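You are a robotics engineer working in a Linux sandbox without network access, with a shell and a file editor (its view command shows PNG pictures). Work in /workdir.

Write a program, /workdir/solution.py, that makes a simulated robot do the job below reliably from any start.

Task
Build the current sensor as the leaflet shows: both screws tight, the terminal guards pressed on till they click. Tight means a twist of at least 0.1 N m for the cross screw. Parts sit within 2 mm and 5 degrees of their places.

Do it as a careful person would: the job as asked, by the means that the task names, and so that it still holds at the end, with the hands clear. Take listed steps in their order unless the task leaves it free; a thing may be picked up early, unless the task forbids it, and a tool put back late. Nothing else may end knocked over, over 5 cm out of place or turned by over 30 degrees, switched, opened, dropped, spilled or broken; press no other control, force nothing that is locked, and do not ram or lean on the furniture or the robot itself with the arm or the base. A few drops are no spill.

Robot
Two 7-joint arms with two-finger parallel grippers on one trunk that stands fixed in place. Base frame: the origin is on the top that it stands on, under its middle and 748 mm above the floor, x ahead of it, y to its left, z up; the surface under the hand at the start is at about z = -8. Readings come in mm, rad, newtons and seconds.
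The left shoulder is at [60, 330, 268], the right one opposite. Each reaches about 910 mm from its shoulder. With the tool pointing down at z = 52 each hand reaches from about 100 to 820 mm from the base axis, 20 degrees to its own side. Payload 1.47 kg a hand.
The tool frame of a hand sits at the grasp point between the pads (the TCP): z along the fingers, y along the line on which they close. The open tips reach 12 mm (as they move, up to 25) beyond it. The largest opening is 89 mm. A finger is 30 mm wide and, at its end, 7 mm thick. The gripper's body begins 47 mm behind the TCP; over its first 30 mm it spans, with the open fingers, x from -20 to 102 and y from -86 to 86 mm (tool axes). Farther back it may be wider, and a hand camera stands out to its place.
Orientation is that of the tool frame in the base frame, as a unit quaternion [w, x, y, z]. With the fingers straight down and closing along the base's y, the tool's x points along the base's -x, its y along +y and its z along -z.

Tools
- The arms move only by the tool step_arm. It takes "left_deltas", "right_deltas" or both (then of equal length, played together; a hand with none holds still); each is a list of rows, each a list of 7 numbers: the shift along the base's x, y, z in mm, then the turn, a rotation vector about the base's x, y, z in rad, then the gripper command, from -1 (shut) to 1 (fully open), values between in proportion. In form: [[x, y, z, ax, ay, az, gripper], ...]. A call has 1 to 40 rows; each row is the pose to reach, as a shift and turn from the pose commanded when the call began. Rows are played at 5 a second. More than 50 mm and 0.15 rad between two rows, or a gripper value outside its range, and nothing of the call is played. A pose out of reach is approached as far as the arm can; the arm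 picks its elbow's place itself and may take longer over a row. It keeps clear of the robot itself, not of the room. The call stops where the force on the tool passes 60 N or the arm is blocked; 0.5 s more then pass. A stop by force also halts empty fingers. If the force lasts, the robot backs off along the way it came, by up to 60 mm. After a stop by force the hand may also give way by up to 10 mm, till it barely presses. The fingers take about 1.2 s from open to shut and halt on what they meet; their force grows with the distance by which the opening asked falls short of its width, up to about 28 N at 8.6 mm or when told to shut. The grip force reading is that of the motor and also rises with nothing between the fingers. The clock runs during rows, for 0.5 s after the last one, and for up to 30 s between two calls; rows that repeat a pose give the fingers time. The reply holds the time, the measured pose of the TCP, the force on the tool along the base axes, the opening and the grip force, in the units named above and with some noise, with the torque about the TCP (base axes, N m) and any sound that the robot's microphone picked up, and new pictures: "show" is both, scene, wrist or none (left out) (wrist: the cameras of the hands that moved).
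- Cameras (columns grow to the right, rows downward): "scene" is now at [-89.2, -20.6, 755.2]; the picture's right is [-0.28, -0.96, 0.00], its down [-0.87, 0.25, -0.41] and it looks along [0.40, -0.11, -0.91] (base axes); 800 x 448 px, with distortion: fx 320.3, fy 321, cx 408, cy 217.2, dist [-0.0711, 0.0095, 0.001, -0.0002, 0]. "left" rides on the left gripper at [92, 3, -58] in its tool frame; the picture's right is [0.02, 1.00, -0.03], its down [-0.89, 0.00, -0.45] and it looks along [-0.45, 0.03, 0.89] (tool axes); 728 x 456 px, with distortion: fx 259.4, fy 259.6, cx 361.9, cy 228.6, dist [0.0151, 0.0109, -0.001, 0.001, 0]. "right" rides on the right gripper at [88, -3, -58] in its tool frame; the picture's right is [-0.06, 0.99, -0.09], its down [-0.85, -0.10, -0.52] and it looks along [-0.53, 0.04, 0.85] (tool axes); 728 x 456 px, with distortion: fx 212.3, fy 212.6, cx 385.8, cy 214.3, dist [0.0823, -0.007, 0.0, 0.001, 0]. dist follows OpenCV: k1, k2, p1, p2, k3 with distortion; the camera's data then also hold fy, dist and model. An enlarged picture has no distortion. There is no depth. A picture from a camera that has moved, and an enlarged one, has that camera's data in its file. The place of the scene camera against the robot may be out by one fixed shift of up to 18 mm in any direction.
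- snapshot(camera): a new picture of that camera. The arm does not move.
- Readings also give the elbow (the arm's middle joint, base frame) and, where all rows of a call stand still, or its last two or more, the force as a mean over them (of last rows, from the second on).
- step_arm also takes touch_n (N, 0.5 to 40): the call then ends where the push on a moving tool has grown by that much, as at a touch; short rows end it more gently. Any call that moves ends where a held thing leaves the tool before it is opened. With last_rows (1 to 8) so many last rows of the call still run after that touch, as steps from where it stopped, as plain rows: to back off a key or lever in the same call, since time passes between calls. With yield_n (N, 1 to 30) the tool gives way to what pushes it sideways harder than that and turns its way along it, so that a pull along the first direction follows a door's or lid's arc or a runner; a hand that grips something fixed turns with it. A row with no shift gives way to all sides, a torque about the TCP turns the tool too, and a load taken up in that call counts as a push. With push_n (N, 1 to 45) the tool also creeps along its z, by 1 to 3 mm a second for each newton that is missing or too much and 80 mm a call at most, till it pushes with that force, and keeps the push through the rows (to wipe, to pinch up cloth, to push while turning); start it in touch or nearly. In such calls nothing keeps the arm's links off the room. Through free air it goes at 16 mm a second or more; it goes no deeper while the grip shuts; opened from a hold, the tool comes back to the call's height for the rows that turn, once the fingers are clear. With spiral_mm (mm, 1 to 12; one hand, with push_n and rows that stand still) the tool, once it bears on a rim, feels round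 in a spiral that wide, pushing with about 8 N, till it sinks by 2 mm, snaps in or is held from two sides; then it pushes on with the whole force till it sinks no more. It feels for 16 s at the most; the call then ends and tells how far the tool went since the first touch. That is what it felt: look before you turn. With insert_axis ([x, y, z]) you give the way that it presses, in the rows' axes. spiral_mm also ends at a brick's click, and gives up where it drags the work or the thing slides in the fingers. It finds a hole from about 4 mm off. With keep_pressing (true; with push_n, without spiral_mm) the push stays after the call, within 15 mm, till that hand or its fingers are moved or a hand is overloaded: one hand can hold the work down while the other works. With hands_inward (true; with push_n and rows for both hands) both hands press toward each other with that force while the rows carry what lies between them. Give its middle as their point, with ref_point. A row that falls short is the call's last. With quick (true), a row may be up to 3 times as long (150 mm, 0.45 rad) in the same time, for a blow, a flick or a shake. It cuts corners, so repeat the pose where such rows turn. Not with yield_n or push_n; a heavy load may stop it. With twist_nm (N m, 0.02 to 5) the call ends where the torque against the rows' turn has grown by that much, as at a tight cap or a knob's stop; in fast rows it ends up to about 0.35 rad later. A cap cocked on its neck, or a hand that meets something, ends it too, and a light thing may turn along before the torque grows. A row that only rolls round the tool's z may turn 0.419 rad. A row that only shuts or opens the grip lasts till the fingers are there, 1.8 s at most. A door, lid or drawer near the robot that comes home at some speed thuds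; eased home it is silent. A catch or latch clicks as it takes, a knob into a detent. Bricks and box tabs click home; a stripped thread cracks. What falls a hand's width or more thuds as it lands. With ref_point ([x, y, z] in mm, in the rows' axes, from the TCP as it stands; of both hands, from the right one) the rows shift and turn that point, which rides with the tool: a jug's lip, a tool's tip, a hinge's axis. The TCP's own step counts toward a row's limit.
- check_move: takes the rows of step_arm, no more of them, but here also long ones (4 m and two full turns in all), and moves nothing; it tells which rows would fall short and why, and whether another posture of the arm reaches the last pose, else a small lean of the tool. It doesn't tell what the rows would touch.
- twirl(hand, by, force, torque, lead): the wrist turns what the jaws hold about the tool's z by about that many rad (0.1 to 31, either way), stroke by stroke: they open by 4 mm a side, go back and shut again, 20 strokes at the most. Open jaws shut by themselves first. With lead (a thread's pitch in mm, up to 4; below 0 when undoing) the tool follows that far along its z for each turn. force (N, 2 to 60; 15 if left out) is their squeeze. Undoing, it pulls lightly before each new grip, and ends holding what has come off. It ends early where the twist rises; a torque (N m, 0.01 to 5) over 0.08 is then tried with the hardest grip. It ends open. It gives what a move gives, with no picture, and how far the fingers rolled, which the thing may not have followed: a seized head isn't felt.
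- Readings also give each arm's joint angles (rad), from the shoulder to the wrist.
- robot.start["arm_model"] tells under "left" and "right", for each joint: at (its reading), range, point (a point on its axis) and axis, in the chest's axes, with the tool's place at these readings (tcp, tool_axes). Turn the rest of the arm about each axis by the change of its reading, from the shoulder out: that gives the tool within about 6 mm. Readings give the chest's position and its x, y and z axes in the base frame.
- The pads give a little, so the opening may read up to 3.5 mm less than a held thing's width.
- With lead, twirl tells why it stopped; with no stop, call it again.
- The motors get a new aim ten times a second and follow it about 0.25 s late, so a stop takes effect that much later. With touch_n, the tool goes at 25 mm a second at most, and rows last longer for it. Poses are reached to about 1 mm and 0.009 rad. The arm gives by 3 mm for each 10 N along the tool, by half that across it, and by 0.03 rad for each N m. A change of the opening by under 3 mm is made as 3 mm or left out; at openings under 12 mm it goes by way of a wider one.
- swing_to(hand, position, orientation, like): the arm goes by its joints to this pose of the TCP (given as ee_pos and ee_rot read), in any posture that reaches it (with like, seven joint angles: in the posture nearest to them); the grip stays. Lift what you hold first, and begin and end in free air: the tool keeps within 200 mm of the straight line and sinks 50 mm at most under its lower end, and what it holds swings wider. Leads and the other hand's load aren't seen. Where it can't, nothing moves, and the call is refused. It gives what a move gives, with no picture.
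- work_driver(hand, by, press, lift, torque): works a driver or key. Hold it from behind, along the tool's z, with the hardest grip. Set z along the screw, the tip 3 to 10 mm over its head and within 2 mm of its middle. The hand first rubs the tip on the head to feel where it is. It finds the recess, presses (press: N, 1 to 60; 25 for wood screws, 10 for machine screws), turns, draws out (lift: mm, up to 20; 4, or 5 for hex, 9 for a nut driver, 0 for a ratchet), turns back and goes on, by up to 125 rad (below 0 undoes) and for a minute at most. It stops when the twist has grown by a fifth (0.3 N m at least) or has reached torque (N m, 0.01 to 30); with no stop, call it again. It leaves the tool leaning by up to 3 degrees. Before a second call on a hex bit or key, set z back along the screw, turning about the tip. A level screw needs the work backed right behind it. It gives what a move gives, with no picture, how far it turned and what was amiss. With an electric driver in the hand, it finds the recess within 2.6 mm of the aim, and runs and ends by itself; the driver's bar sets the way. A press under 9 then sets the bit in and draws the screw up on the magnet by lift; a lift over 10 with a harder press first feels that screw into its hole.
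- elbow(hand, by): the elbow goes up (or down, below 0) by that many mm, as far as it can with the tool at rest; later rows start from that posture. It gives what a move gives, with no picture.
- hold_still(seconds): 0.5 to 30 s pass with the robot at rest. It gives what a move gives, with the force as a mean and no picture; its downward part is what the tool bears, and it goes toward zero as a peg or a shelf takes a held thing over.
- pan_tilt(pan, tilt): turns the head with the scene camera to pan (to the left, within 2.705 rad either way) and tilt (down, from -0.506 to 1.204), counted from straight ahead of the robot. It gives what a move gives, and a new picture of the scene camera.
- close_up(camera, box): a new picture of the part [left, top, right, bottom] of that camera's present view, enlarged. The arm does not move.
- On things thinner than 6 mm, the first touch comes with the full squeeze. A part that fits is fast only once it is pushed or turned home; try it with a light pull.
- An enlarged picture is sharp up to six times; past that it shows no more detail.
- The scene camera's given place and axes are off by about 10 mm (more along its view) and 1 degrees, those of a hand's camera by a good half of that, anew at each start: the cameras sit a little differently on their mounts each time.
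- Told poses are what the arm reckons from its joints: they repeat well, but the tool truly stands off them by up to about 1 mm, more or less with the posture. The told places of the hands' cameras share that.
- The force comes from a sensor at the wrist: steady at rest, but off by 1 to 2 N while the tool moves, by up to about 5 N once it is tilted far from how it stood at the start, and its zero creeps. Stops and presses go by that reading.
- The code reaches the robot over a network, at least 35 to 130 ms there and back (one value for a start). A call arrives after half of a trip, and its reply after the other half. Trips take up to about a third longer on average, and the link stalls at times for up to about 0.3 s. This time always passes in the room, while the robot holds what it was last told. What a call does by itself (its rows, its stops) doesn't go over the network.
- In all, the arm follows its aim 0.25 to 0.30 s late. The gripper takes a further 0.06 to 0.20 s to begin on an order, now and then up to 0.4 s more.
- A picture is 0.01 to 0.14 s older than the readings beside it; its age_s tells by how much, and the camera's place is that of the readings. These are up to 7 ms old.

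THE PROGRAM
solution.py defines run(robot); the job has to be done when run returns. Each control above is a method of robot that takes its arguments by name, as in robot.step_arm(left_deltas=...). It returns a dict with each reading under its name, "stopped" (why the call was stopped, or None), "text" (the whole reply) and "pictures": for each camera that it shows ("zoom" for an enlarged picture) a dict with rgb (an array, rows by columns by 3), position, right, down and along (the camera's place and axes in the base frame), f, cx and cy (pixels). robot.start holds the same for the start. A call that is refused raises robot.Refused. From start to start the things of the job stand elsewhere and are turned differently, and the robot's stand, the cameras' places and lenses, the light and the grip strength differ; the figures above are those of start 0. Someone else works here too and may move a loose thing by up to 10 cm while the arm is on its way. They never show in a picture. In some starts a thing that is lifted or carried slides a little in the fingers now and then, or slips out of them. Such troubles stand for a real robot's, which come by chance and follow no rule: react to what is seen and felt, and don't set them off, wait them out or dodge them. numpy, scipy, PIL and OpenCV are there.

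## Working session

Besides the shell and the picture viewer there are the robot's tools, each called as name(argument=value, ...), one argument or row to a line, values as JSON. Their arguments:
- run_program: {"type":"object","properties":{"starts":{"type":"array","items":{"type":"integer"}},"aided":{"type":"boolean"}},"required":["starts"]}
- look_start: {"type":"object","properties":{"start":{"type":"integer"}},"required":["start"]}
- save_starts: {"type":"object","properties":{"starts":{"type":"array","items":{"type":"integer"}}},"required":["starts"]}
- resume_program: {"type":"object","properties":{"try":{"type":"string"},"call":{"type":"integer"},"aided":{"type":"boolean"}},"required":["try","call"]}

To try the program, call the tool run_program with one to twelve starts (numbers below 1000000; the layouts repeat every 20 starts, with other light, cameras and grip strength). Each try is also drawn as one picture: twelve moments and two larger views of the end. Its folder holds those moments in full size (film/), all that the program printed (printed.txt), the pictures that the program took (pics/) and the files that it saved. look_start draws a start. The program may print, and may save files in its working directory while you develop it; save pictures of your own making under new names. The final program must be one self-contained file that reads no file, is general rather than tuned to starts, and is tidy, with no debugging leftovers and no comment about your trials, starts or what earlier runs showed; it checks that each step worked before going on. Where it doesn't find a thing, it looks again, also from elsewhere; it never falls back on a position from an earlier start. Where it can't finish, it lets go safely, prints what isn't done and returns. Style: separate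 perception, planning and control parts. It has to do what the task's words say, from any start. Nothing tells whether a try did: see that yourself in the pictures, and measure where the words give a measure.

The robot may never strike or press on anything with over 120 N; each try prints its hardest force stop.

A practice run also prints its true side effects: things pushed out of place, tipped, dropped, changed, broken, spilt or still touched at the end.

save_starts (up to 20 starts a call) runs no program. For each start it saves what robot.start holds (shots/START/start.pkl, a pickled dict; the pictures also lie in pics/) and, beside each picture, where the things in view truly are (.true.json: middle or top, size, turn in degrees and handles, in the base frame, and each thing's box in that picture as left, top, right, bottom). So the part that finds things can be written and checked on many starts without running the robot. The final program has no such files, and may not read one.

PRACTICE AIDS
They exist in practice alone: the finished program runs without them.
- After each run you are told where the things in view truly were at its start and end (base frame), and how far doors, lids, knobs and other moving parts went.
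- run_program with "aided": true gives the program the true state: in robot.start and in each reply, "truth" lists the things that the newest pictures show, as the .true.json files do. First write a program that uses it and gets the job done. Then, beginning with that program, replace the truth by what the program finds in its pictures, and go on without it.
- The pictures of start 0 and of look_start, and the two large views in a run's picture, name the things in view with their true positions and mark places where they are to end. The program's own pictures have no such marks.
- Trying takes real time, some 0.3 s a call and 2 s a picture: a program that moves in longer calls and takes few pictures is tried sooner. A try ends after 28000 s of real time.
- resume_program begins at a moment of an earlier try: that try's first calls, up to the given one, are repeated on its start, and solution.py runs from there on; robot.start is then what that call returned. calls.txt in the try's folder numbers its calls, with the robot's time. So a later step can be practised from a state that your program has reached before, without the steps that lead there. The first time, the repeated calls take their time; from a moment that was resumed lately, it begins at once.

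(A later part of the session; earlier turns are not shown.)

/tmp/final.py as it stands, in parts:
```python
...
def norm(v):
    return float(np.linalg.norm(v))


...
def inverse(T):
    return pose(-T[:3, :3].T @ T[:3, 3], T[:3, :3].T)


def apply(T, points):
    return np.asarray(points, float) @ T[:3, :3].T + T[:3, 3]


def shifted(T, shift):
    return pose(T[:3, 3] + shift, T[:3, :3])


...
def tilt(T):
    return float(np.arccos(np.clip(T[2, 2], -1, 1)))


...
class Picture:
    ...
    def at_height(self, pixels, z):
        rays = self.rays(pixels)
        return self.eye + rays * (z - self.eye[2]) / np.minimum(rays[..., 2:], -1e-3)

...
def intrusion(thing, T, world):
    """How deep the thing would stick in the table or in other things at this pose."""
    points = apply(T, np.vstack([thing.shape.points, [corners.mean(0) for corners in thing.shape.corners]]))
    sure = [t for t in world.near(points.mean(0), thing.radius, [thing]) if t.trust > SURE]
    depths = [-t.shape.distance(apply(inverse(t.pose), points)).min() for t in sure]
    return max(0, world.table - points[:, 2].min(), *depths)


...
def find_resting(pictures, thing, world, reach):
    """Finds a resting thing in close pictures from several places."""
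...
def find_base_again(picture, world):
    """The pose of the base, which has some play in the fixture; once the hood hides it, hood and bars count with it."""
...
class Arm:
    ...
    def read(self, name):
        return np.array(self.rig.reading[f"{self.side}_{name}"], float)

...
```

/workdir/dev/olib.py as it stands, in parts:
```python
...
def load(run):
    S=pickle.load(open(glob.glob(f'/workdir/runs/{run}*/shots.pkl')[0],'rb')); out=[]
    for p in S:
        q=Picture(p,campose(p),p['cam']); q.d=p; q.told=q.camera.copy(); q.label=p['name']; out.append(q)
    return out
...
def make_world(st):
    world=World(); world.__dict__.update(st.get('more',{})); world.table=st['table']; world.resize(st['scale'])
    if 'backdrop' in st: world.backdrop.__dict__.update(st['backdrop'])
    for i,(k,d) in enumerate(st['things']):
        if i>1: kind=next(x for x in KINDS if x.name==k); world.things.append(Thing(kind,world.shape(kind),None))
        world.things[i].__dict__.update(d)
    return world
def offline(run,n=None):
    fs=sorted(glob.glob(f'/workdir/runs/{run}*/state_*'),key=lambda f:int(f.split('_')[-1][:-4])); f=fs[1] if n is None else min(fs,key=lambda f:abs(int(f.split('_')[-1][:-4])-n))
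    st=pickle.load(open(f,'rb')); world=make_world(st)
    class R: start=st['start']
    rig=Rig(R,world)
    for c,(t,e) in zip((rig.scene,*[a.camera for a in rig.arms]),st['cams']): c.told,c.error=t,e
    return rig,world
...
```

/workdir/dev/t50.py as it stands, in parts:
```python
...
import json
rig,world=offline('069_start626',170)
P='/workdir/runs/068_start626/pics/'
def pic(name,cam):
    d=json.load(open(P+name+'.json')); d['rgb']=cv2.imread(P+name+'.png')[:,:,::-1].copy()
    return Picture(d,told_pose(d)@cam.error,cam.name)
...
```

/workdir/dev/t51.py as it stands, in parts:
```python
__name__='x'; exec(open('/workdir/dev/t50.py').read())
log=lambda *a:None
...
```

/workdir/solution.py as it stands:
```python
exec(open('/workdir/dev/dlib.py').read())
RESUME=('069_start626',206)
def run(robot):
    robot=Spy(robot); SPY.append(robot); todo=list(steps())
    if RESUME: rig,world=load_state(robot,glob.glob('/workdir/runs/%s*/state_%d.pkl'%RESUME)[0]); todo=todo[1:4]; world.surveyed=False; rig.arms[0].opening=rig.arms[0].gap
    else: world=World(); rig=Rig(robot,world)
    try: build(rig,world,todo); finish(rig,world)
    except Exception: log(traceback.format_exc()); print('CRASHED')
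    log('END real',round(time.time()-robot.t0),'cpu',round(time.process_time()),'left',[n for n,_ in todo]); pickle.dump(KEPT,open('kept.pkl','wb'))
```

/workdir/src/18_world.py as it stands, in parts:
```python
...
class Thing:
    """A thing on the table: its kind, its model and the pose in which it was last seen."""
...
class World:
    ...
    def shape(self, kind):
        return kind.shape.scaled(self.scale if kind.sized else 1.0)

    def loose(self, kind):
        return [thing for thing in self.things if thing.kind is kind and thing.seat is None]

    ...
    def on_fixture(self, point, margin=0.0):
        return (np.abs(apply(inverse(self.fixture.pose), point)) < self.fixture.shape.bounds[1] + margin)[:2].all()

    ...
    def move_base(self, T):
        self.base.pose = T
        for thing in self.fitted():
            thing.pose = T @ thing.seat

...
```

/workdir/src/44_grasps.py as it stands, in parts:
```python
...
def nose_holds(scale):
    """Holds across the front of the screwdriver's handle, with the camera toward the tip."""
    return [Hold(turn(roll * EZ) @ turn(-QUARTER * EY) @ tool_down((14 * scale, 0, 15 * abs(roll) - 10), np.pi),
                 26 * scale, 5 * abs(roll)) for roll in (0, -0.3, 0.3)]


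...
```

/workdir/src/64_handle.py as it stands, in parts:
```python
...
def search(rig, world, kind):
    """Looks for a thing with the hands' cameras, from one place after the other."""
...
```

```bash
cd /workdir && cp src_v4/44_grasps.py src/44_grasps.py && cat > dev/t53.py <<'E'
__name__='x'; exec(open('/workdir/dev/t50.py').read())
import re
log=lambda *a:None
for run in sorted(glob.glob('/workdir/runs/0[456]*/kept.pkl')):
    try: D=pickle.load(open(run,'rb'))
    except Exception: continue
    L=[l for l in open(run[:-8]+'log.txt') if l.startswith('look ')]; seen=[]
    for d in D:
        if d['label']=='look' and d['n'] not in seen:
            seen.append(d['n'])
            if 'world' not in d or len(seen)>len(L): continue
            sup=float(re.search(r' (\d\.\d+) ',L[len(seen)-1])[1]); 
            if sup<0.6 or d['kind']=='screwdriver' or norm((d['fit'][:3,3]-d['world']['things'][0][1]['pose'][:3,3])[:2])>135: continue
            w=make_world(d['world']); kind=next(k for k in KINDS if k.name==d['kind'])
            w.things=[t for t in w.things if not(t.kind is kind and np.allclose(t.pose,d['prior']))]
            t=Thing(kind,w.shape(kind),d['fit'])
            if w.on_fixture(t.centre) and (d['reach']==40 or sup>0.7): print(run.split('/')[-2].replace('_start',':'),d['n'],d['kind'][:6],d['reach'],sup,round(intrusion(t,t.pose,w),1),end=' | ')
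print()
rig,world=offline('069_start626',206); world.things=[t for t in world.things if t not in world.loose(CORE)]
for ns in ((482,486,490),(493,497,501),(506,509,513),(518,522,525),(533,537,540),(545,550,553)):
    try: ps=[pic(f'{n}_zoom',rig.arms[0].camera) for n in ns]
    except Exception as e: print(ns,e); continue
    b=find_base_again(ps[0],world); 
    if b.support<0.5: ps=[pic(f'{n}_zoom',rig.arms[1].camera) for n in ns]; b=find_base_again(ps[0],world)
    world.move_base(b.pose)
    t=Thing(CORE,world.shape(CORE),world.base.pose); t.pose=shifted(t.pose,ps[1].at_height(ps[1].size/2,25)-t.centre)
    f=find_resting(ps,t,world,40); t.pose=f.pose; print(ns,round(b.support,2),round(f.support,2),apply(inverse(world.base.pose),t.centre),round(np.degrees(tilt(f.pose))),round(intrusion(t,f.pose,world),1))
E
timeout 570 python3 dev/t53.py
```

```text
042:136 1326 screw 40 0.92 2.6 | 042:136 1389 screw 40 0.79 2.0 | 042:136 2148 screw 40 0.86 2.6 | 042:136 2160 screw 15 0.88 2.5 | 042:136 2172 screw 15 0.9 2.8 | 042:136 2200 screw 15 0.89 2.6 | 042:136 2597 screw 40 0.88 2.3 | 042:136 2830 screw 40 0.95 3.0 | 042:137 3102 hood 40 0.65 8.7 | 042:139 128 core 40 0.77 0 | 042:139 145 core 15 0.78 0 | 042:139 160 core 15 0.77 0 | 042:139 175 core 15 0.75 0 | 042:139 201 core 15 0.82 0 | 042:139 216 core 15 0.77 0 | 042:139 244 core 15 0.76 0 | 042:139 276 core 40 0.79 0 | 042:139 288 core 15 0.76 0 | 042:139 300 core 15 0.75 0 | 042:139 313 core 15 0.76 0 | 042:164 131 core 40 0.84 0 | 042:164 145 core 15 0.81 0 | 042:164 363 core 40 0.78 0 | 042:164 376 core 15 0.86 0 | 042:164 689 sensin 40 0.64 0 | 042:193 193 core 40 0.7 0 | 042:193 206 core 15 0.8 0 | 063:409 1987 termin 40 0.68 0.0 | 063:409 2149 termin 40 0.61 0 | 063:409 2349 termin 40 0.84 2.5 | 063:409 2359 termin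 15 0.72 0 | 063:409 2407 termin 40 0.6 2.4 | 063:409 2515 termin 40 0.76 2.6 | 063:409 2581 termin 15 0.72 2.5 | 063:409 2603 termin 15 0.8 3.0 | 063:409 2637 termin 40 0.77 2.4 | 063:409 2767 termin 40 0.64 0 | 063:409 2906 termin 40 0.71 3.4 | 063:409 2928 termin 40 0.65 0 | 063:409 3141 termin 40 0.64 5.0 | 063:409 3337 termin 40 0.76 2.7 | 063:409 3500 termin 40 0.67 0 | 063:409 3711 termin 40 0.7 0 | 063:409 3802 termin 40 0.64 2.4 | 063:409 3909 termin 40 0.61 2.4 | 063:409 3958 termin 40 0.66 1.3 | 063:409 3981 termin 15 0.73 1.4 | 066:409 911 screw 15 0.74 2.7 | 066:409 999 screw 15 0.71 2.7 | 066:409 3491 screw 15 0.74 0 | 066:409 3503 screw 15 0.77 0 | 066:602 175 core 40 0.84 0 | 066:602 191 core 15 0.85 0 | 066:615 1118 screw 40 0.86 2.4 | 066:615 1396 screw 40 0.81 2.7 | 066:615 1697 screw 40 0.85 2.5 | 066:615 1707 screw 15 0.92 2.2 | 066:615 1721 screw 15 0.92 2.3 | 066:615 1735 screw 15 0.91 2.5 | 066:615 1778 screw 40 0.8 2.3 | 066:615 1788 screw 15 0.86 2.1 | 066:615 1802 screw 15 0.9 2.2 | 066:615 1816 screw 15 0.83 1.8 | 066:615 1861 screw 40 0.9 3.1 | 066:615 1874 screw 15 0.81 2.7 | 066:615 1885 screw 15 0.89 2.8 | 066:615 1896 screw 15 0.93 2.6 | 066:615 1920 screw 15 0.89 2.3 | 066:615 1931 screw 15 0.9 2.1 | 066:615 1944 screw 15 0.85 2.7 | 066:615 1955 screw 15 0.95 2.3 | 066:615 1985 screw 40 0.72 0.1 | 066:615 2148 screw 40 0.82 2.3 | 066:615 2157 screw 15 0.92 2.5 | 066:615 2168 screw 15 0.96 2.3 | 066:615 2179 screw 15 0.89 2.1 | 066:615 2192 screw 15 0.88 2.6 | 066:615 2203 screw 15 0.86 2.8 | 066:615 2214 screw 15 0.93 2.6 | 066:615 2441 screw 40 0.84 2.7 | 066:615 2455 screw 15 0.96 1.8 | 066:615 2469 screw 15 0.89 2.2 | 066:615 2481 screw 15 0.92 2.1 | 066:615 2495 screw 15 0.89 1.9 | 066:615 2852 screw 40 0.87 2.2 | 066:615 2862 screw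 15 0.91 1.9 | 066:615 2874 screw 15 0.83 1.8 | 066:615 2900 screw 15 0.95 2.1 | 066:615 2914 screw 15 0.89 2.2 | 066:615 3081 screw 40 0.89 2.4 | 066:615 3090 screw 15 0.91 2.3 | 066:615 3175 screw 40 0.72 0.3 | 066:615 3200 screw 15 0.77 1.3 | 066:615 3222 screw 15 0.75 1.5 | 066:615 3233 screw 15 0.76 1.5 | 066:615 3300 screw 40 0.66 2.8 | 066:615 3366 screw 15 0.9 2.0 | 066:615 3379 screw 15 0.87 2.4 | 066:615 3390 screw 15 0.79 2.3 | 066:615 3403 screw 15 0.93 2.7 | 066:615 3416 screw 15 0.88 2.7 | 066:615 3616 screw 40 0.82 2.6 | 066:619 795 screw 15 0.84 1.4 | 066:619 872 screw 40 0.61 0 | 066:619 1346 screw 40 0.87 2.5 | 066:619 1360 screw 15 0.9 2.5 | 066:619 1374 screw 15 0.95 2.2 | 066:619 1388 screw 15 0.84 2.5 | 066:619 1402 screw 15 0.89 1.7 | 066:619 1417 screw 15 0.8 2.4 | 066:619 1431 screw 15 0.9 2.6 | 066:619 1445 screw 15 0.82 2.5 | 066:619 1457 screw 15 0.93 2.5 | 066:619 1492 screw 40 0.9 2.5 | 066:619 1506 screw 15 0.9 2.4 | 066:619 1521 screw 15 0.78 2.3 | 066:619 1533 screw 15 0.87 2.5 | 066:619 1545 screw 15 0.76 2.2 | 066:619 1559 screw 15 0.94 2.4 | 066:619 1571 screw 15 0.92 2.2 | 066:619 1634 screw 40 0.87 2.2 | 066:619 1644 screw 15 0.77 1.8 | 066:619 1656 screw 15 0.86 2.2 | 066:619 1670 screw 15 0.95 2.8 | 066:619 1684 screw 15 0.92 2.0 | 066:619 1696 screw 15 0.88 2.2 | 066:619 1710 screw 15 0.92 2.6 | 066:619 1722 screw 15 0.88 2.7 | 066:619 1771 screw 40 0.83 2.2 | 066:619 1818 screw 40 0.73 4.5 | 066:619 2064 screw 40 0.86 2.4 | 066:619 2078 screw 15 0.9 1.8 | 066:619 2090 screw 15 0.9 2.5 | 066:619 2102 screw 15 0.92 2.4 | 066:619 2114 screw 15 0.94 2.1 | 066:619 2129 screw 15 0.91 2.3 | 066:619 2141 screw 15 0.85 2.2 | 066:619 2153 screw 15 0.89 2.2 | 066:619 2167 screw 15 0.91 2.1 | 066:619 2202 screw 40 0.83 2.4 | 066:619 2214 screw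 15 0.9 2.6 | 066:619 2228 screw 15 0.8 2.0 | 066:619 2283 screw 15 0.9 2.3 | 066:619 2332 screw 40 0.92 2.2 | 066:619 2344 screw 15 0.89 2.5 | 066:619 2356 screw 15 0.89 1.8 | 066:619 2429 screw 40 0.84 2.3 | 066:619 2455 screw 15 0.84 2.4 | 066:619 2469 screw 15 0.88 2.2 | 066:619 2481 screw 15 0.74 2.2 | 066:619 2495 screw 15 0.9 2.5 | 066:619 2519 screw 15 0.85 1.8 | 066:619 2533 screw 15 0.9 2.4 | 066:619 2568 screw 40 0.84 1.8 | 066:619 2582 screw 15 0.83 2.2 | 066:619 2643 screw 40 0.86 2.5 | 066:619 2657 screw 15 0.82 2.2 | 066:619 2671 screw 15 0.81 2.5 | 066:619 2685 screw 15 0.91 1.7 | 066:619 2697 screw 15 0.87 1.7 | 066:619 2711 screw 15 0.88 2.1 | 066:619 2723 screw 15 0.85 2.3 | 066:619 2737 screw 15 0.92 2.2 | 066:619 2751 screw 15 0.94 2.3 | 066:619 2786 screw 40 0.79 2.5 | 066:619 2907 screw 40 0.75 2.1 | 066:619 2921 screw 15 0.91 2.1 | 066:619 2933 screw 15 0.9 2.3 | 066:619 2945 screw 15 0.94 2.5 | 066:619 2957 screw 15 0.9 2.1 | 066:619 2971 screw 15 0.76 2.6 | 066:619 2983 screw 15 0.87 2.6 | 066:619 2997 screw 15 0.94 2.4 | 066:619 3009 screw 15 0.85 2.4 | 066:619 3044 screw 40 0.82 2.5 | 066:619 3069 screw 15 0.72 2.0 | 066:619 3083 screw 15 0.87 2.1 | 066:619 3095 screw 15 0.94 2.1 | 066:619 3109 screw 15 0.87 2.3 | 066:619 3121 screw 15 0.87 2.3 | 066:619 3133 screw 15 0.88 2.4 | 066:619 3182 screw 40 0.67 2.9 | 066:619 3193 screw 15 0.71 3.5 | 066:619 3238 screw 15 0.72 2.9 | 066:619 3529 screw 40 0.88 2.6 | 067:409 154 core 40 0.83 0 | 067:409 169 core 15 0.81 0 | 
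(482, 486, 490) 0.83 0.77 [ 0.27 -0.08 15.7 ] 0 2.5
(493, 497, 501) 0.81 0.76 [ 0.54  0.12 16.18] 0 2.3
(506, 509, 513) 0.8 0.74 [-42.77  -0.42  16.55] 0 2.8
(518, 522, 525) 0.74 0.78 [-42.96   0.4   15.98] 0 2.7
(533, 537, 540) 0.79 0.4 [ 63.37 -10.32  44.6 ] 149 0.8
(545, 550, 553) 0.78 0.25 [58.9  33.03 25.13] 2 0.5
```

```bash
cd /workdir && python3 dev/build.py install && cp solution.py dev/final_071.py && wc solution.py && grep -n "DEV\|open(\|import " solution.py | head -30; df -h /workdir | tail -1
```

```text
undefined [] unused [] []
3302 lines; long: 0
  3301  19460 157705 solution.py
2:import contextlib
3:import copy
4:import functools
5:import itertools
6:import operator
8:import cv2
9:import numpy as np
10:from scipy import ndimage
11:from scipy.optimize import least_squares
12:from scipy.spatial import ConvexHull
13:from scipy.spatial.distance import cdist
14:from scipy.spatial.transform import Rotation
643:    def is_open(self, point):
1315:            if not taken and (world.is_open(point[0]) or world.is_open(nearer)) and in_sight(picture, point[0]):
1321:                if thing.trust > (SURE if kind is DRIVER else 0.8) or world.is_open(point[0]):
/dev/vda        252G   20G   62G  24% /
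```

run_program(
  starts=[632,633,634,635,636,637,638,639,640,641,642,643],
)

```text
start 632: the program ran to its end; ended at 1753 s after 1134 calls; force stops 0; side effects: none; picture: runs/071_start632/film.png
truly, at the start (base frame, mm): steel core middle [506.0, 211.0, 10.0], turned -53.0 degrees; copper bar middle [504.0, 368.0, 9.0], turned -112.0 degrees; sensing block middle [227.0, 176.0, 6.0], turned 122.0 degrees; steel core middle [268.0, 297.0, 10.0], turned 157.0 degrees; copper bar middle [457.0, 295.0, 13.0], turned -89.0 degrees; sensing block middle [160.0, 136.0, 6.0], turned 141.0 degrees; steel core middle [416.0, 464.0, 10.0], turned -114.0 degrees; copper bar middle [411.0, 248.0, 1.0], turned -103.0 degrees; sensing block middle [251.0, -46.0, 6.0], turned -95.0 degrees; long circuit board middle [173.0, -168.0, 9.0], turned 42.0 degrees; sensor hood middle [415.0, -268.0, 10.0], turned 104.0 degrees; cross screw middle [276.0, 179.0, 3.0], turned 176.0 degrees; terminal guard middle [97.0, 8.0, 5.0], turned 110.0 degrees; cross screw middle [399.0, -106.0, 3.0], turned -83.0 degrees; terminal guard middle [285.0, -159.0, 5.0], turned 100.0 degrees; capacitor middle [620.0, 495.0, 21.0], turned -91.0 degrees
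truly, at the end (base frame, mm): copper bar middle [372.0, 133.0, 21.0], turned 88.0 degrees; copper bar middle [370.0, 48.0, 21.0], turned 89.0 degrees; copper bar middle [371.0, 91.0, 21.0], turned -92.0 degrees; long circuit board middle [371.0, 91.0, 47.0], turned -92.0 degrees; sensor hood middle [371.0, 90.0, 36.0], turned -91.0 degrees; cross screw middle [369.0, 21.0, 43.0], turned 91.0 degrees; terminal guard middle [412.0, 90.0, 30.0], turned 89.0 degrees; cross screw middle [373.0, 161.0, 43.0], turned -149.0 degrees; terminal guard middle [330.0, 92.0, 30.0], turned -92.0 degrees; capacitor middle [619.0, 453.0, 21.0], turned -88.0 degrees; capacitor middle [620.0, 495.0, 21.0], turned -91.0 degrees; current sensor base middle [371.0, 91.0, 26.0], turned -92.0 degrees
The current sensor is built.

start 633: the program ran to its end; ended at 3255 s after 1240 calls; force stops 0; side effects: none; picture: runs/071_start633/film.png
truly, at the start (base frame, mm): steel core middle [269.0, 9.0, 8.0], turned -77.0 degrees; copper bar middle [454.0, 264.0, -2.0], turned -84.0 degrees; sensing block middle [294.0, 71.0, 3.0], turned 45.0 degrees; steel core middle [294.0, 125.0, 8.0], turned -6.0 degrees; copper bar middle [426.0, 190.0, 10.0], turned -78.0 degrees; sensing block middle [315.0, 185.0, 3.0], turned -45.0 degrees; steel core middle [105.0, 233.0, 8.0], turned -115.0 degrees; copper bar middle [379.0, 109.0, 7.0], turned -57.0 degrees; sensing block middle [225.0, 20.0, 3.0], turned -26.0 degrees; long circuit board middle [184.0, -203.0, 13.0], turned 13.0 degrees; sensor hood middle [478.0, -299.0, 7.0], turned -25.0 degrees; cross screw middle [300.0, -126.0, 0.0], turned 45.0 degrees; terminal guard middle [120.0, -201.0, 4.0], turned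 -25.0 degrees; terminal guard middle [246.0, -327.0, 3.0], turned 163.0 degrees; leaflet middle [657.0, -16.0, 124.0], turned -83.0 degrees; cross screwdriver middle [512.0, -53.0, 11.0], turned -91.0 degrees
truly, at the end (base frame, mm): copper bar middle [384.0, -106.0, 19.0], turned 96.0 degrees; sensing block middle [384.0, -105.0, 28.0], turned 96.0 degrees; steel core middle [380.0, -62.0, 22.0], turned 96.0 degrees; copper bar middle [376.0, -18.0, 19.0], turned -84.0 degrees; sensing block middle [380.0, -62.0, 28.0], turned -84.0 degrees; copper bar middle [380.0, -62.0, 19.0], turned -84.0 degrees; long circuit board middle [380.0, -62.0, 45.0], turned -84.0 degrees; sensor hood middle [380.0, -61.0, 34.0], turned -84.0 degrees; cross screw middle [387.0, -134.0, 41.0], turned -75.0 degrees; terminal guard middle [337.0, -66.0, 28.0], turned 96.0 degrees; cross screw middle [372.0, 10.0, 41.0], turned 95.0 degrees; terminal guard middle [422.0, -58.0, 28.0], turned -84.0 degrees; heat sink middle [590.0, 471.0, 9.0], turned -54.0 degrees; capacitor middle [602.0, 328.0, 18.0], turned -84.0 degrees; capacitor middle [606.0, 287.0, 18.0], turned -81.0 degrees; parts bin middle [617.0, 490.0, 33.0], turned -56.0 degrees
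The current sensor is built.

start 634: the program ran to its end; ended at 1704 s after 1018 calls; force stops 0; side effects: none; picture: runs/071_start634/film.png
truly, at the start (base frame, mm): steel core middle [196.0, 63.0, 10.0], turned -153.0 degrees; copper bar middle [337.0, 252.0, 1.0], turned -88.0 degrees; sensing block middle [275.0, 93.0, 6.0], turned 100.0 degrees; steel core middle [431.0, 345.0, 10.0], turned -160.0 degrees; copper bar middle [464.0, 203.0, 8.0], turned -83.0 degrees; sensing block middle [155.0, 71.0, 6.0], turned 67.0 degrees; steel core middle [125.0, 177.0, 10.0], turned 64.0 degrees; copper bar middle [333.0, 137.0, 8.0], turned -85.0 degrees; sensing block middle [235.0, 199.0, 6.0], turned 12.0 degrees; long circuit board middle [328.0, -287.0, 16.0], turned -45.0 degrees; sensor hood middle [457.0, -255.0, 10.0], turned -94.0 degrees; cross screw middle [369.0, -387.0, 3.0], turned 161.0 degrees; terminal guard middle [237.0, -260.0, 6.0], turned -71.0 degrees; cross screw middle [252.0, -120.0, 3.0], turned -121.0 degrees; terminal guard middle [138.0, -124.0, 6.0], turned 111.0 degrees; capacitor middle [596.0, 305.0, 22.0], turned -91.0 degrees
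truly, at the end (base frame, mm): copper bar middle [347.0, -91.0, 21.0], turned -86.0 degrees; sensing block middle [341.0, -6.0, 30.0], turned -85.0 degrees; steel core middle [344.0, -48.0, 24.0], turned 94.0 degrees; copper bar middle [341.0, -6.0, 21.0], turned 94.0 degrees; copper bar middle [345.0, -48.0, 21.0], turned -86.0 degrees; long circuit board middle [344.0, -49.0, 47.0], turned -86.0 degrees; sensor hood middle [345.0, -48.0, 36.0], turned -86.0 degrees; cross screw middle [339.0, 21.0, 43.0], turned 34.0 degrees; terminal guard middle [386.0, -46.0, 30.0], turned 94.0 degrees; cross screw middle [349.0, -119.0, 43.0], turned 86.0 degrees; terminal guard middle [303.0, -51.0, 30.0], turned -87.0 degrees; capacitor middle [599.0, 351.0, 22.0], turned -94.0 degrees; capacitor middle [596.0, 305.0, 22.0], turned -91.0 degrees; heat sink middle [585.0, 520.0, 12.0], turned -89.0 degrees
The current sensor is built.

start 635: the program ran to its end; ended at 1813 s after 1189 calls; force stops 0; side effects: none; picture: runs/071_start635/film.png
truly, at the start (base frame, mm): steel core middle [158.0, 196.0, 2.0], turned 99.0 degrees; copper bar middle [432.0, 254.0, 4.0], turned -79.0 degrees; sensing block middle [244.0, 98.0, -3.0], turned 87.0 degrees; steel core middle [241.0, 176.0, 2.0], turned -64.0 degrees; copper bar middle [417.0, 179.0, 4.0], turned -105.0 degrees; sensing block middle [144.0, 22.0, -3.0], turned 146.0 degrees; steel core middle [342.0, 173.0, 2.0], turned -36.0 degrees; copper bar middle [389.0, 117.0, -8.0], turned -98.0 degrees; sensing block middle [185.0, 292.0, -3.0], turned 172.0 degrees; long circuit board middle [256.0, -232.0, 7.0], turned -133.0 degrees; sensor hood middle [340.0, -378.0, 2.0], turned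 174.0 degrees; terminal guard middle [187.0, -225.0, -3.0], turned -95.0 degrees; cross screw middle [344.0, -239.0, -6.0], turned 173.0 degrees; terminal guard middle [156.0, -131.0, -3.0], turned 26.0 degrees; cross screwdriver middle [457.0, -143.0, 5.0], turned -105.0 degrees; leaflet middle [620.0, -93.0, 123.0], turned -102.0 degrees
truly, at the end (base frame, mm): copper bar middle [324.0, -70.0, 13.0], turned 83.0 degrees; sensing block middle [334.0, 19.0, 22.0], turned -97.0 degrees; steel core middle [329.0, -25.0, 16.0], turned -97.0 degrees; copper bar middle [335.0, 19.0, 13.0], turned -97.0 degrees; steel core middle [324.0, -70.0, 16.0], turned -97.0 degrees; copper bar middle [329.0, -25.0, 13.0], turned -97.0 degrees; long circuit board middle [329.0, -25.0, 40.0], turned -97.0 degrees; sensor hood middle [330.0, -25.0, 28.0], turned -97.0 degrees; cross screw middle [320.0, -99.0, 36.0], turned -106.0 degrees; terminal guard middle [373.0, -31.0, 22.0], turned 83.0 degrees; cross screw middle [338.0, 48.0, 36.0], turned -110.0 degrees; terminal guard middle [286.0, -20.0, 22.0], turned -97.0 degrees; capacitor middle [581.0, 272.0, 13.0], turned -119.0 degrees; capacitor middle [604.0, 309.0, 13.0], turned -122.0 degrees; cross screwdriver middle [458.0, -148.0, 5.0], turned -103.0 degrees
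The current sensor is built.

start 636: the program ran to its end; ended at 1930 s after 1179 calls; force stops 0; side effects: none; picture: runs/071_start636/film.png
truly, at the start (base frame, mm): steel core middle [149.0, -8.0, 3.0], turned -7.0 degrees; copper bar middle [373.0, 239.0, 1.0], turned -89.0 degrees; sensing block middle [471.0, 277.0, -2.0], turned -125.0 degrees; steel core middle [171.0, 222.0, 3.0], turned -90.0 degrees; copper bar middle [417.0, 176.0, 5.0], turned -99.0 degrees; sensing block middle [263.0, 145.0, -2.0], turned -87.0 degrees; steel core middle [238.0, 331.0, 3.0], turned 126.0 degrees; copper bar middle [457.0, 150.0, 5.0], turned -101.0 degrees; sensing block middle [148.0, 104.0, -2.0], turned -112.0 degrees; long circuit board middle [182.0, -224.0, 1.0], turned 153.0 degrees; sensor hood middle [434.0, -388.0, 2.0], turned 64.0 degrees; cross screw middle [311.0, -375.0, -5.0], turned -120.0 degrees; terminal guard middle [125.0, -125.0, -2.0], turned -36.0 degrees; cross screw middle [428.0, -75.0, -5.0], turned 138.0 degrees; terminal guard middle [279.0, -246.0, -2.0], turned -82.0 degrees; leaflet middle [673.0, -127.0, 121.0], turned -90.0 degrees
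truly, at the end (base frame, mm): copper bar middle [352.0, -38.0, 14.0], turned -91.0 degrees; sensing block middle [353.0, 7.0, 23.0], turned -91.0 degrees; copper bar middle [353.0, 7.0, 14.0], turned -91.0 degrees; sensing block middle [352.0, -83.0, 23.0], turned 89.0 degrees; copper bar middle [352.0, -82.0, 14.0], turned 89.0 degrees; long circuit board middle [352.0, -38.0, 41.0], turned -91.0 degrees; sensor hood middle [353.0, -38.0, 29.0], turned -91.0 degrees; cross screw middle [354.0, 36.0, 36.0], turned -19.0 degrees; terminal guard middle [309.0, -37.0, 23.0], turned 89.0 degrees; cross screw middle [352.0, -112.0, 36.0], turned 100.0 degrees; terminal guard middle [396.0, -39.0, 23.0], turned 89.0 degrees; capacitor middle [609.0, 329.0, 13.0], turned -96.0 degrees; capacitor middle [604.0, 283.0, 13.0], turned -93.0 degrees
The current sensor is built.

start 637: the program ran to its end; ended at 1892 s after 1258 calls; force stops 0; side effects: none; picture: runs/071_start637/film.png
truly, at the start (base frame, mm): steel core middle [298.0, 65.0, 10.0], turned 134.0 degrees; copper bar middle [404.0, 91.0, 1.0], turned -70.0 degrees; sensing block middle [198.0, 80.0, 6.0], turned -147.0 degrees; steel core middle [123.0, -31.0, 10.0], turned 167.0 degrees; copper bar middle [444.0, -21.0, 13.0], turned -74.0 degrees; sensing block middle [192.0, -85.0, 6.0], turned -29.0 degrees; steel core middle [174.0, -278.0, 10.0], turned 47.0 degrees; copper bar middle [313.0, -63.0, 1.0], turned -80.0 degrees; sensing block middle [273.0, -131.0, 6.0], turned -90.0 degrees; long circuit board middle [278.0, -564.0, 9.0], turned 108.0 degrees; sensor hood middle [143.0, -488.0, 10.0], turned -75.0 degrees; cross screw middle [498.0, -40.0, 3.0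], turned 29.0 degrees; terminal guard middle [406.0, -445.0, 5.0], turned -96.0 degrees; cross screw middle [233.0, -314.0, 3.0], turned -53.0 degrees; terminal guard middle [437.0, -557.0, 5.0], turned 27.0 degrees; capacitor middle [635.0, 58.0, 20.0], turned -88.0 degrees
truly, at the end (base frame, mm): copper bar middle [362.0, -228.0, 21.0], turned -92.0 degrees; copper bar middle [361.0, -272.0, 21.0], turned -92.0 degrees; copper bar middle [364.0, -184.0, 21.0], turned -92.0 degrees; long circuit board middle [362.0, -227.0, 48.0], turned -91.0 degrees; sensor hood middle [362.0, -228.0, 36.0], turned -92.0 degrees; cross screw middle [365.0, -155.0, 44.0], turned -149.0 degrees; terminal guard middle [319.0, -226.0, 30.0], turned -92.0 degrees; cross screw middle [360.0, -300.0, 44.0], turned 82.0 degrees; terminal guard middle [405.0, -229.0, 30.0], turned 88.0 degrees; current sensor base middle [362.0, -227.0, 26.0], turned -92.0 degrees; cross screwdriver middle [462.0, -303.0, 14.0], turned -92.0 degrees; leaflet middle [632.0, -254.0, 133.0], turned -89.0 degrees
The current sensor is built.

start 638: the program ran to its end; ended at 1729 s after 1092 calls; force stops 0; side effects: none; picture: runs/071_start638/film.png
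truly, at the start (base frame, mm): steel core middle [239.0, 363.0, 3.0], turned 176.0 degrees; copper bar middle [355.0, 294.0, -7.0], turned -53.0 degrees; sensing block middle [238.0, -96.0, -1.0], turned -106.0 degrees; steel core middle [163.0, 232.0, 3.0], turned 125.0 degrees; copper bar middle [400.0, 256.0, 5.0], turned -97.0 degrees; sensing block middle [258.0, 162.0, -1.0], turned 31.0 degrees; steel core middle [467.0, -62.0, 3.0], turned 106.0 degrees; copper bar middle [444.0, 183.0, 5.0], turned -66.0 degrees; sensing block middle [78.0, 181.0, -1.0], turned -132.0 degrees; long circuit board middle [367.0, -172.0, 10.0], turned 39.0 degrees; sensor hood middle [77.0, -172.0, 3.0], turned -76.0 degrees; cross screw middle [147.0, 184.0, -4.0], turned 111.0 degrees; terminal guard middle [184.0, -45.0, -2.0], turned -90.0 degrees; cross screw middle [97.0, 113.0, -5.0], turned 119.0 degrees; terminal guard middle [215.0, -338.0, -2.0], turned -52.0 degrees; current sensor base middle [362.0, -2.0, 19.0], turned -83.0 degrees
truly, at the end (base frame, mm): steel core middle [356.0, 41.0, 17.0], turned 97.0 degrees; copper bar middle [356.0, 41.0, 14.0], turned 97.0 degrees; sensing block middle [362.0, -3.0, 23.0], turned 97.0 degrees; copper bar middle [367.0, -46.0, 14.0], turned 97.0 degrees; sensing block middle [356.0, 41.0, 23.0], turned -83.0 degrees; steel core middle [367.0, -46.0, 17.0], turned -83.0 degrees; copper bar middle [362.0, -3.0, 14.0], turned -83.0 degrees; long circuit board middle [362.0, -3.0, 41.0], turned -83.0 degrees; sensor hood middle [362.0, -3.0, 29.0], turned -83.0 degrees; cross screw middle [353.0, 70.0, 36.0], turned -65.0 degrees; terminal guard middle [319.0, -8.0, 23.0], turned 97.0 degrees; cross screw middle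 [371.0, -75.0, 36.0], turned 22.0 degrees; terminal guard middle [404.0, 3.0, 23.0], turned 97.0 degrees; capacitor middle [573.0, 360.0, 13.0], turned -60.0 degrees; capacitor middle [594.0, 322.0, 13.0], turned -57.0 degrees; capacitor middle [611.0, 387.0, 13.0], turned -57.0 degrees
The current sensor is built.

start 639: the program ran to its end; ended at 2072 s after 1346 calls; force stops 0; side effects: none; picture: runs/071_start639/film.png
truly, at the start (base frame, mm): steel core middle [266.0, 199.0, 6.0], turned 157.0 degrees; copper bar middle [382.0, 280.0, -4.0], turned -105.0 degrees; sensing block middle [255.0, 353.0, 1.0], turned 71.0 degrees; steel core middle [122.0, -9.0, 6.0], turned -48.0 degrees; copper bar middle [340.0, 108.0, -4.0], turned -84.0 degrees; sensing block middle [144.0, 225.0, 1.0], turned -2.0 degrees; steel core middle [243.0, 249.0, 6.0], turned -29.0 degrees; copper bar middle [390.0, 177.0, 8.0], turned -96.0 degrees; sensing block middle [203.0, 34.0, 1.0], turned -135.0 degrees; long circuit board middle [300.0, -282.0, 9.0], turned -111.0 degrees; sensor hood middle [415.0, -310.0, 5.0], turned -67.0 degrees; cross screw middle [182.0, -278.0, -2.0], turned 45.0 degrees; terminal guard middle [132.0, -132.0, 1.0], turned 154.0 degrees; cross screw middle [425.0, 84.0, -2.0], turned 111.0 degrees; terminal guard middle [618.0, -274.0, 1.0], turned -93.0 degrees; cross screwdriver middle [459.0, -97.0, 9.0], turned -104.0 degrees
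truly, at the end (base frame, mm): steel core middle [343.0, -38.0, 20.0], turned 96.0 degrees; copper bar middle [339.0, 5.0, 17.0], turned -84.0 degrees; sensing block middle [339.0, 5.0, 26.0], turned -84.0 degrees; copper bar middle [344.0, -38.0, 17.0], turned -84.0 degrees; steel core middle [339.0, 5.0, 20.0], turned -83.0 degrees; copper bar middle [348.0, -81.0, 17.0], turned 96.0 degrees; long circuit board middle [343.0, -38.0, 43.0], turned -84.0 degrees; sensor hood middle [344.0, -38.0, 32.0], turned -84.0 degrees; cross screw middle [351.0, -109.0, 39.0], turned 32.0 degrees; terminal guard middle [301.0, -42.0, 26.0], turned -84.0 degrees; cross screw middle [336.0, 33.0, 39.0], turned -43.0 degrees; terminal guard middle [385.0, -33.0, 26.0], turned 96.0 degrees; capacitor middle [531.0, 377.0, 16.0], turned -88.0 degrees; capacitor middle [533.0, 336.0, 16.0], turned -85.0 degrees; heat sink middle [544.0, 516.0, 9.0], turned -90.0 degrees; capacitor middle [576.0, 382.0, 16.0], turned -85.0 degrees
The current sensor is built.

start 640: the program ran to its end; ended at 1760 s after 1126 calls; force stops 0; side effects: none; picture: runs/071_start640/film.png
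truly, at the start (base frame, mm): steel core middle [196.0, -176.0, 4.0], turned 89.0 degrees; copper bar middle [203.0, 149.0, 6.0], turned -62.0 degrees; sensing block middle [27.0, -190.0, -1.0], turned 158.0 degrees; steel core middle [83.0, 221.0, 4.0], turned -103.0 degrees; copper bar middle [232.0, 139.0, 6.0], turned -59.0 degrees; sensing block middle [422.0, -70.0, -1.0], turned 7.0 degrees; steel core middle [194.0, 40.0, 4.0], turned -109.0 degrees; copper bar middle [275.0, 82.0, 6.0], turned -62.0 degrees; sensing block middle [78.0, 42.0, -1.0], turned 22.0 degrees; long circuit board middle [419.0, -259.0, 12.0], turned 5.0 degrees; sensor hood middle [252.0, -440.0, 3.0], turned -79.0 degrees; cross screw middle [345.0, -319.0, -4.0], turned 178.0 degrees; terminal guard middle [227.0, -255.0, -1.0], turned 35.0 degrees; cross screw middle [228.0, -3.0, -4.0], turned -144.0 degrees; terminal guard middle [135.0, -184.0, -1.0], turned -64.0 degrees; cross screwdriver middle [451.0, -31.0, 7.0], turned -52.0 degrees
truly, at the end (base frame, mm): steel core middle [306.0, -58.0, 17.0], turned -52.0 degrees; copper bar middle [332.0, -92.0, 15.0], turned -52.0 degrees; copper bar middle [306.0, -58.0, 15.0], turned 128.0 degrees; sensing block middle [306.0, -59.0, 23.0], turned 128.0 degrees; steel core middle [333.0, -92.0, 17.0], turned -52.0 degrees; copper bar middle [359.0, -126.0, 15.0], turned -51.0 degrees; long circuit board middle [333.0, -92.0, 41.0], turned -52.0 degrees; sensor hood middle [333.0, -93.0, 29.0], turned -52.0 degrees; cross screw middle [288.0, -36.0, 36.0], turned -121.0 degrees; terminal guard middle [299.0, -118.0, 23.0], turned -52.0 degrees; cross screw middle [376.0, -149.0, 36.0], turned 65.0 degrees; terminal guard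 middle [365.0, -66.0, 23.0], turned 128.0 degrees; capacitor middle [352.0, 351.0, 14.0], turned -73.0 degrees; capacitor middle [310.0, 336.0, 14.0], turned -76.0 degrees; parts bin middle [358.0, 327.0, 29.0], turned -74.0 degrees; parts bin middle [226.0, 498.0, 29.0], turned -66.0 degrees
The current sensor is built.

start 641: the program ran to its end; ended at 1807 s after 1196 calls; force stops 0; side effects: none; picture: runs/071_start641/film.png
truly, at the start (base frame, mm): steel core middle [255.0, -200.0, 9.0], turned -18.0 degrees; copper bar middle [309.0, 196.0, -1.0], turned -106.0 degrees; sensing block middle [300.0, 267.0, 4.0], turned 15.0 degrees; steel core middle [138.0, 239.0, 9.0], turned -112.0 degrees; copper bar middle [418.0, 136.0, 11.0], turned -76.0 degrees; sensing block middle [183.0, -6.0, 4.0], turned 21.0 degrees; steel core middle [261.0, 76.0, 9.0], turned 94.0 degrees; copper bar middle [344.0, 84.0, 6.0], turned -82.0 degrees; sensing block middle [511.0, 211.0, 4.0], turned -127.0 degrees; long circuit board middle [197.0, -366.0, 7.0], turned 99.0 degrees; sensor hood middle [435.0, -381.0, 8.0], turned -114.0 degrees; cross screw middle [263.0, -127.0, 1.0], turned -140.0 degrees; terminal guard middle [87.0, -180.0, 4.0], turned 97.0 degrees; cross screw middle [366.0, 52.0, 1.0], turned 128.0 degrees; terminal guard middle [270.0, -357.0, 4.0], turned -106.0 degrees; leaflet middle [658.0, -46.0, 133.0], turned -88.0 degrees
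truly, at the end (base frame, mm): copper bar middle [355.0, -138.0, 20.0], turned 93.0 degrees; sensing block middle [351.0, -50.0, 29.0], turned 92.0 degrees; copper bar middle [351.0, -50.0, 20.0], turned 93.0 degrees; steel core middle [353.0, -95.0, 23.0], turned -87.0 degrees; copper bar middle [353.0, -94.0, 20.0], turned -87.0 degrees; sensing block middle [355.0, -139.0, 29.0], turned -87.0 degrees; long circuit board middle [353.0, -94.0, 46.0], turned -87.0 degrees; sensor hood middle [353.0, -95.0, 35.0], turned -87.0 degrees; cross screw middle [357.0, -168.0, 42.0], turned -32.0 degrees; terminal guard middle [310.0, -96.0, 29.0], turned -87.0 degrees; cross screw middle [350.0, -21.0, 42.0], turned -19.0 degrees; terminal guard middle [397.0, -92.0, 29.0], turned -87.0 degrees; heat sink middle [584.0, 459.0, 11.0], turned -88.0 degrees; current sensor base middle [354.0, -94.0, 24.0], turned -87.0 degrees; parts bin middle [618.0, 458.0, 32.0], turned -90.0 degrees; capacitor middle [619.0, 286.0, 20.0], turned -91.0 degrees
The current sensor is built.

start 642: the program ran to its end; ended at 1900 s after 1220 calls; force stops 0; side effects: none; picture: runs/071_start642/film.png
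truly, at the start (base frame, mm): copper bar middle [443.0, 450.0, -5.0], turned -94.0 degrees; sensing block middle [340.0, 495.0, 0.0], turned 25.0 degrees; steel core middle [125.0, 232.0, 4.0], turned 132.0 degrees; copper bar middle [397.0, 378.0, 7.0], turned -83.0 degrees; sensing block middle [268.0, 313.0, 0.0], turned -120.0 degrees; steel core middle [298.0, 394.0, 4.0], turned -28.0 degrees; copper bar middle [354.0, 304.0, 0.0], turned -99.0 degrees; sensing block middle [221.0, 216.0, 0.0], turned 36.0 degrees; long circuit board middle [169.0, -113.0, 2.0], turned -25.0 degrees; sensor hood middle [382.0, -135.0, 3.0], turned -83.0 degrees; cross screw middle [225.0, 261.0, -3.0], turned 19.0 degrees; terminal guard middle [191.0, -84.0, -1.0], turned -17.0 degrees; cross screw middle [487.0, 225.0, -3.0], turned -9.0 degrees; terminal guard middle [116.0, 154.0, -1.0], turned -79.0 degrees; leaflet middle [627.0, 61.0, 131.0], turned -91.0 degrees; cross screwdriver middle [460.0, 104.0, 7.0], turned -103.0 degrees
truly, at the end (base frame, mm): steel core middle [327.0, 98.0, 18.0], turned 88.0 degrees; copper bar middle [328.0, 140.0, 15.0], turned 88.0 degrees; sensing block middle [330.0, 181.0, 23.0], turned 88.0 degrees; steel core middle [330.0, 181.0, 18.0], turned -92.0 degrees; copper bar middle [330.0, 181.0, 15.0], turned 88.0 degrees; sensing block middle [327.0, 99.0, 23.0], turned -92.0 degrees; steel core middle [328.0, 140.0, 18.0], turned -92.0 degrees; copper bar middle [327.0, 98.0, 15.0], turned 88.0 degrees; sensing block middle [328.0, 140.0, 23.0], turned 88.0 degrees; long circuit board middle [328.0, 140.0, 40.0], turned -92.0 degrees; sensor hood middle [329.0, 140.0, 29.0], turned -92.0 degrees; cross screw middle [325.0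, 71.0, 36.0], turned -66.0 degrees; terminal guard middle [369.0, 138.0, 23.0], turned 88.0 degrees; cross screw middle [330.0, 209.0, 36.0], turned -155.0 degrees; terminal guard middle [287.0, 141.0, 23.0], turned -92.0 degrees; capacitor middle [564.0, 457.0, 15.0], turned -90.0 degrees
The current sensor is built.

start 643: the program ran to its end; ended at 1692 s after 1049 calls; force stops 0; side effects: none; picture: runs/071_start643/film.png
truly, at the start (base frame, mm): steel core middle [224.0, 324.0, 3.0], turned -85.0 degrees; copper bar middle [477.0, 418.0, -6.0], turned -99.0 degrees; sensing block middle [280.0, 465.0, -1.0], turned -70.0 degrees; steel core middle [311.0, 366.0, 3.0], turned -64.0 degrees; copper bar middle [420.0, 331.0, 6.0], turned -107.0 degrees; sensing block middle [377.0, 446.0, -1.0], turned -67.0 degrees; steel core middle [164.0, -93.0, 3.0], turned -24.0 degrees; copper bar middle [409.0, 281.0, 6.0], turned -92.0 degrees; sensing block middle [257.0, 29.0, -1.0], turned -2.0 degrees; long circuit board middle [329.0, -91.0, 10.0], turned -61.0 degrees; sensor hood middle [453.0, -253.0, 3.0], turned 72.0 degrees; cross screw middle [260.0, 360.0, -4.0], turned -170.0 degrees; terminal guard middle [103.0, -188.0, -1.0], turned 142.0 degrees; terminal guard middle [147.0, 59.0, -1.0], turned -62.0 degrees; leaflet middle [626.0, 88.0, 131.0], turned -92.0 degrees; cross screwdriver middle [449.0, 20.0, 6.0], turned -109.0 degrees
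truly, at the end (base frame, mm): steel core middle [348.0, 69.0, 17.0], turned -89.0 degrees; copper bar middle [347.0, 110.0, 14.0], turned 91.0 degrees; sensing block middle [348.0, 69.0, 23.0], turned 91.0 degrees; steel core middle [346.0, 152.0, 17.0], turned 91.0 degrees; copper bar middle [347.0, 152.0, 14.0], turned -89.0 degrees; sensing block middle [346.0, 152.0, 23.0], turned 91.0 degrees; copper bar middle [348.0, 69.0, 14.0], turned -89.0 degrees; sensing block middle [347.0, 111.0, 23.0], turned 91.0 degrees; long circuit board middle [347.0, 111.0, 40.0], turned -89.0 degrees; sensor hood middle [347.0, 112.0, 29.0], turned -89.0 degrees; cross screw middle [349.0, 41.0, 35.0], turned -142.0 degrees; terminal guard middle [307.0, 110.0, 23.0], turned -89.0 degrees; cross screw middle [346.0, 180.0, 35.0], turned 81.0 degrees; terminal guard middle [389.0, 112.0, 23.0], turned 91.0 degrees; capacitor middle [608.0, 445.0, 14.0], turned -101.0 degrees; current sensor base middle [348.0, 111.0, 19.0], turned -89.0 degrees
The current sensor is built.
```

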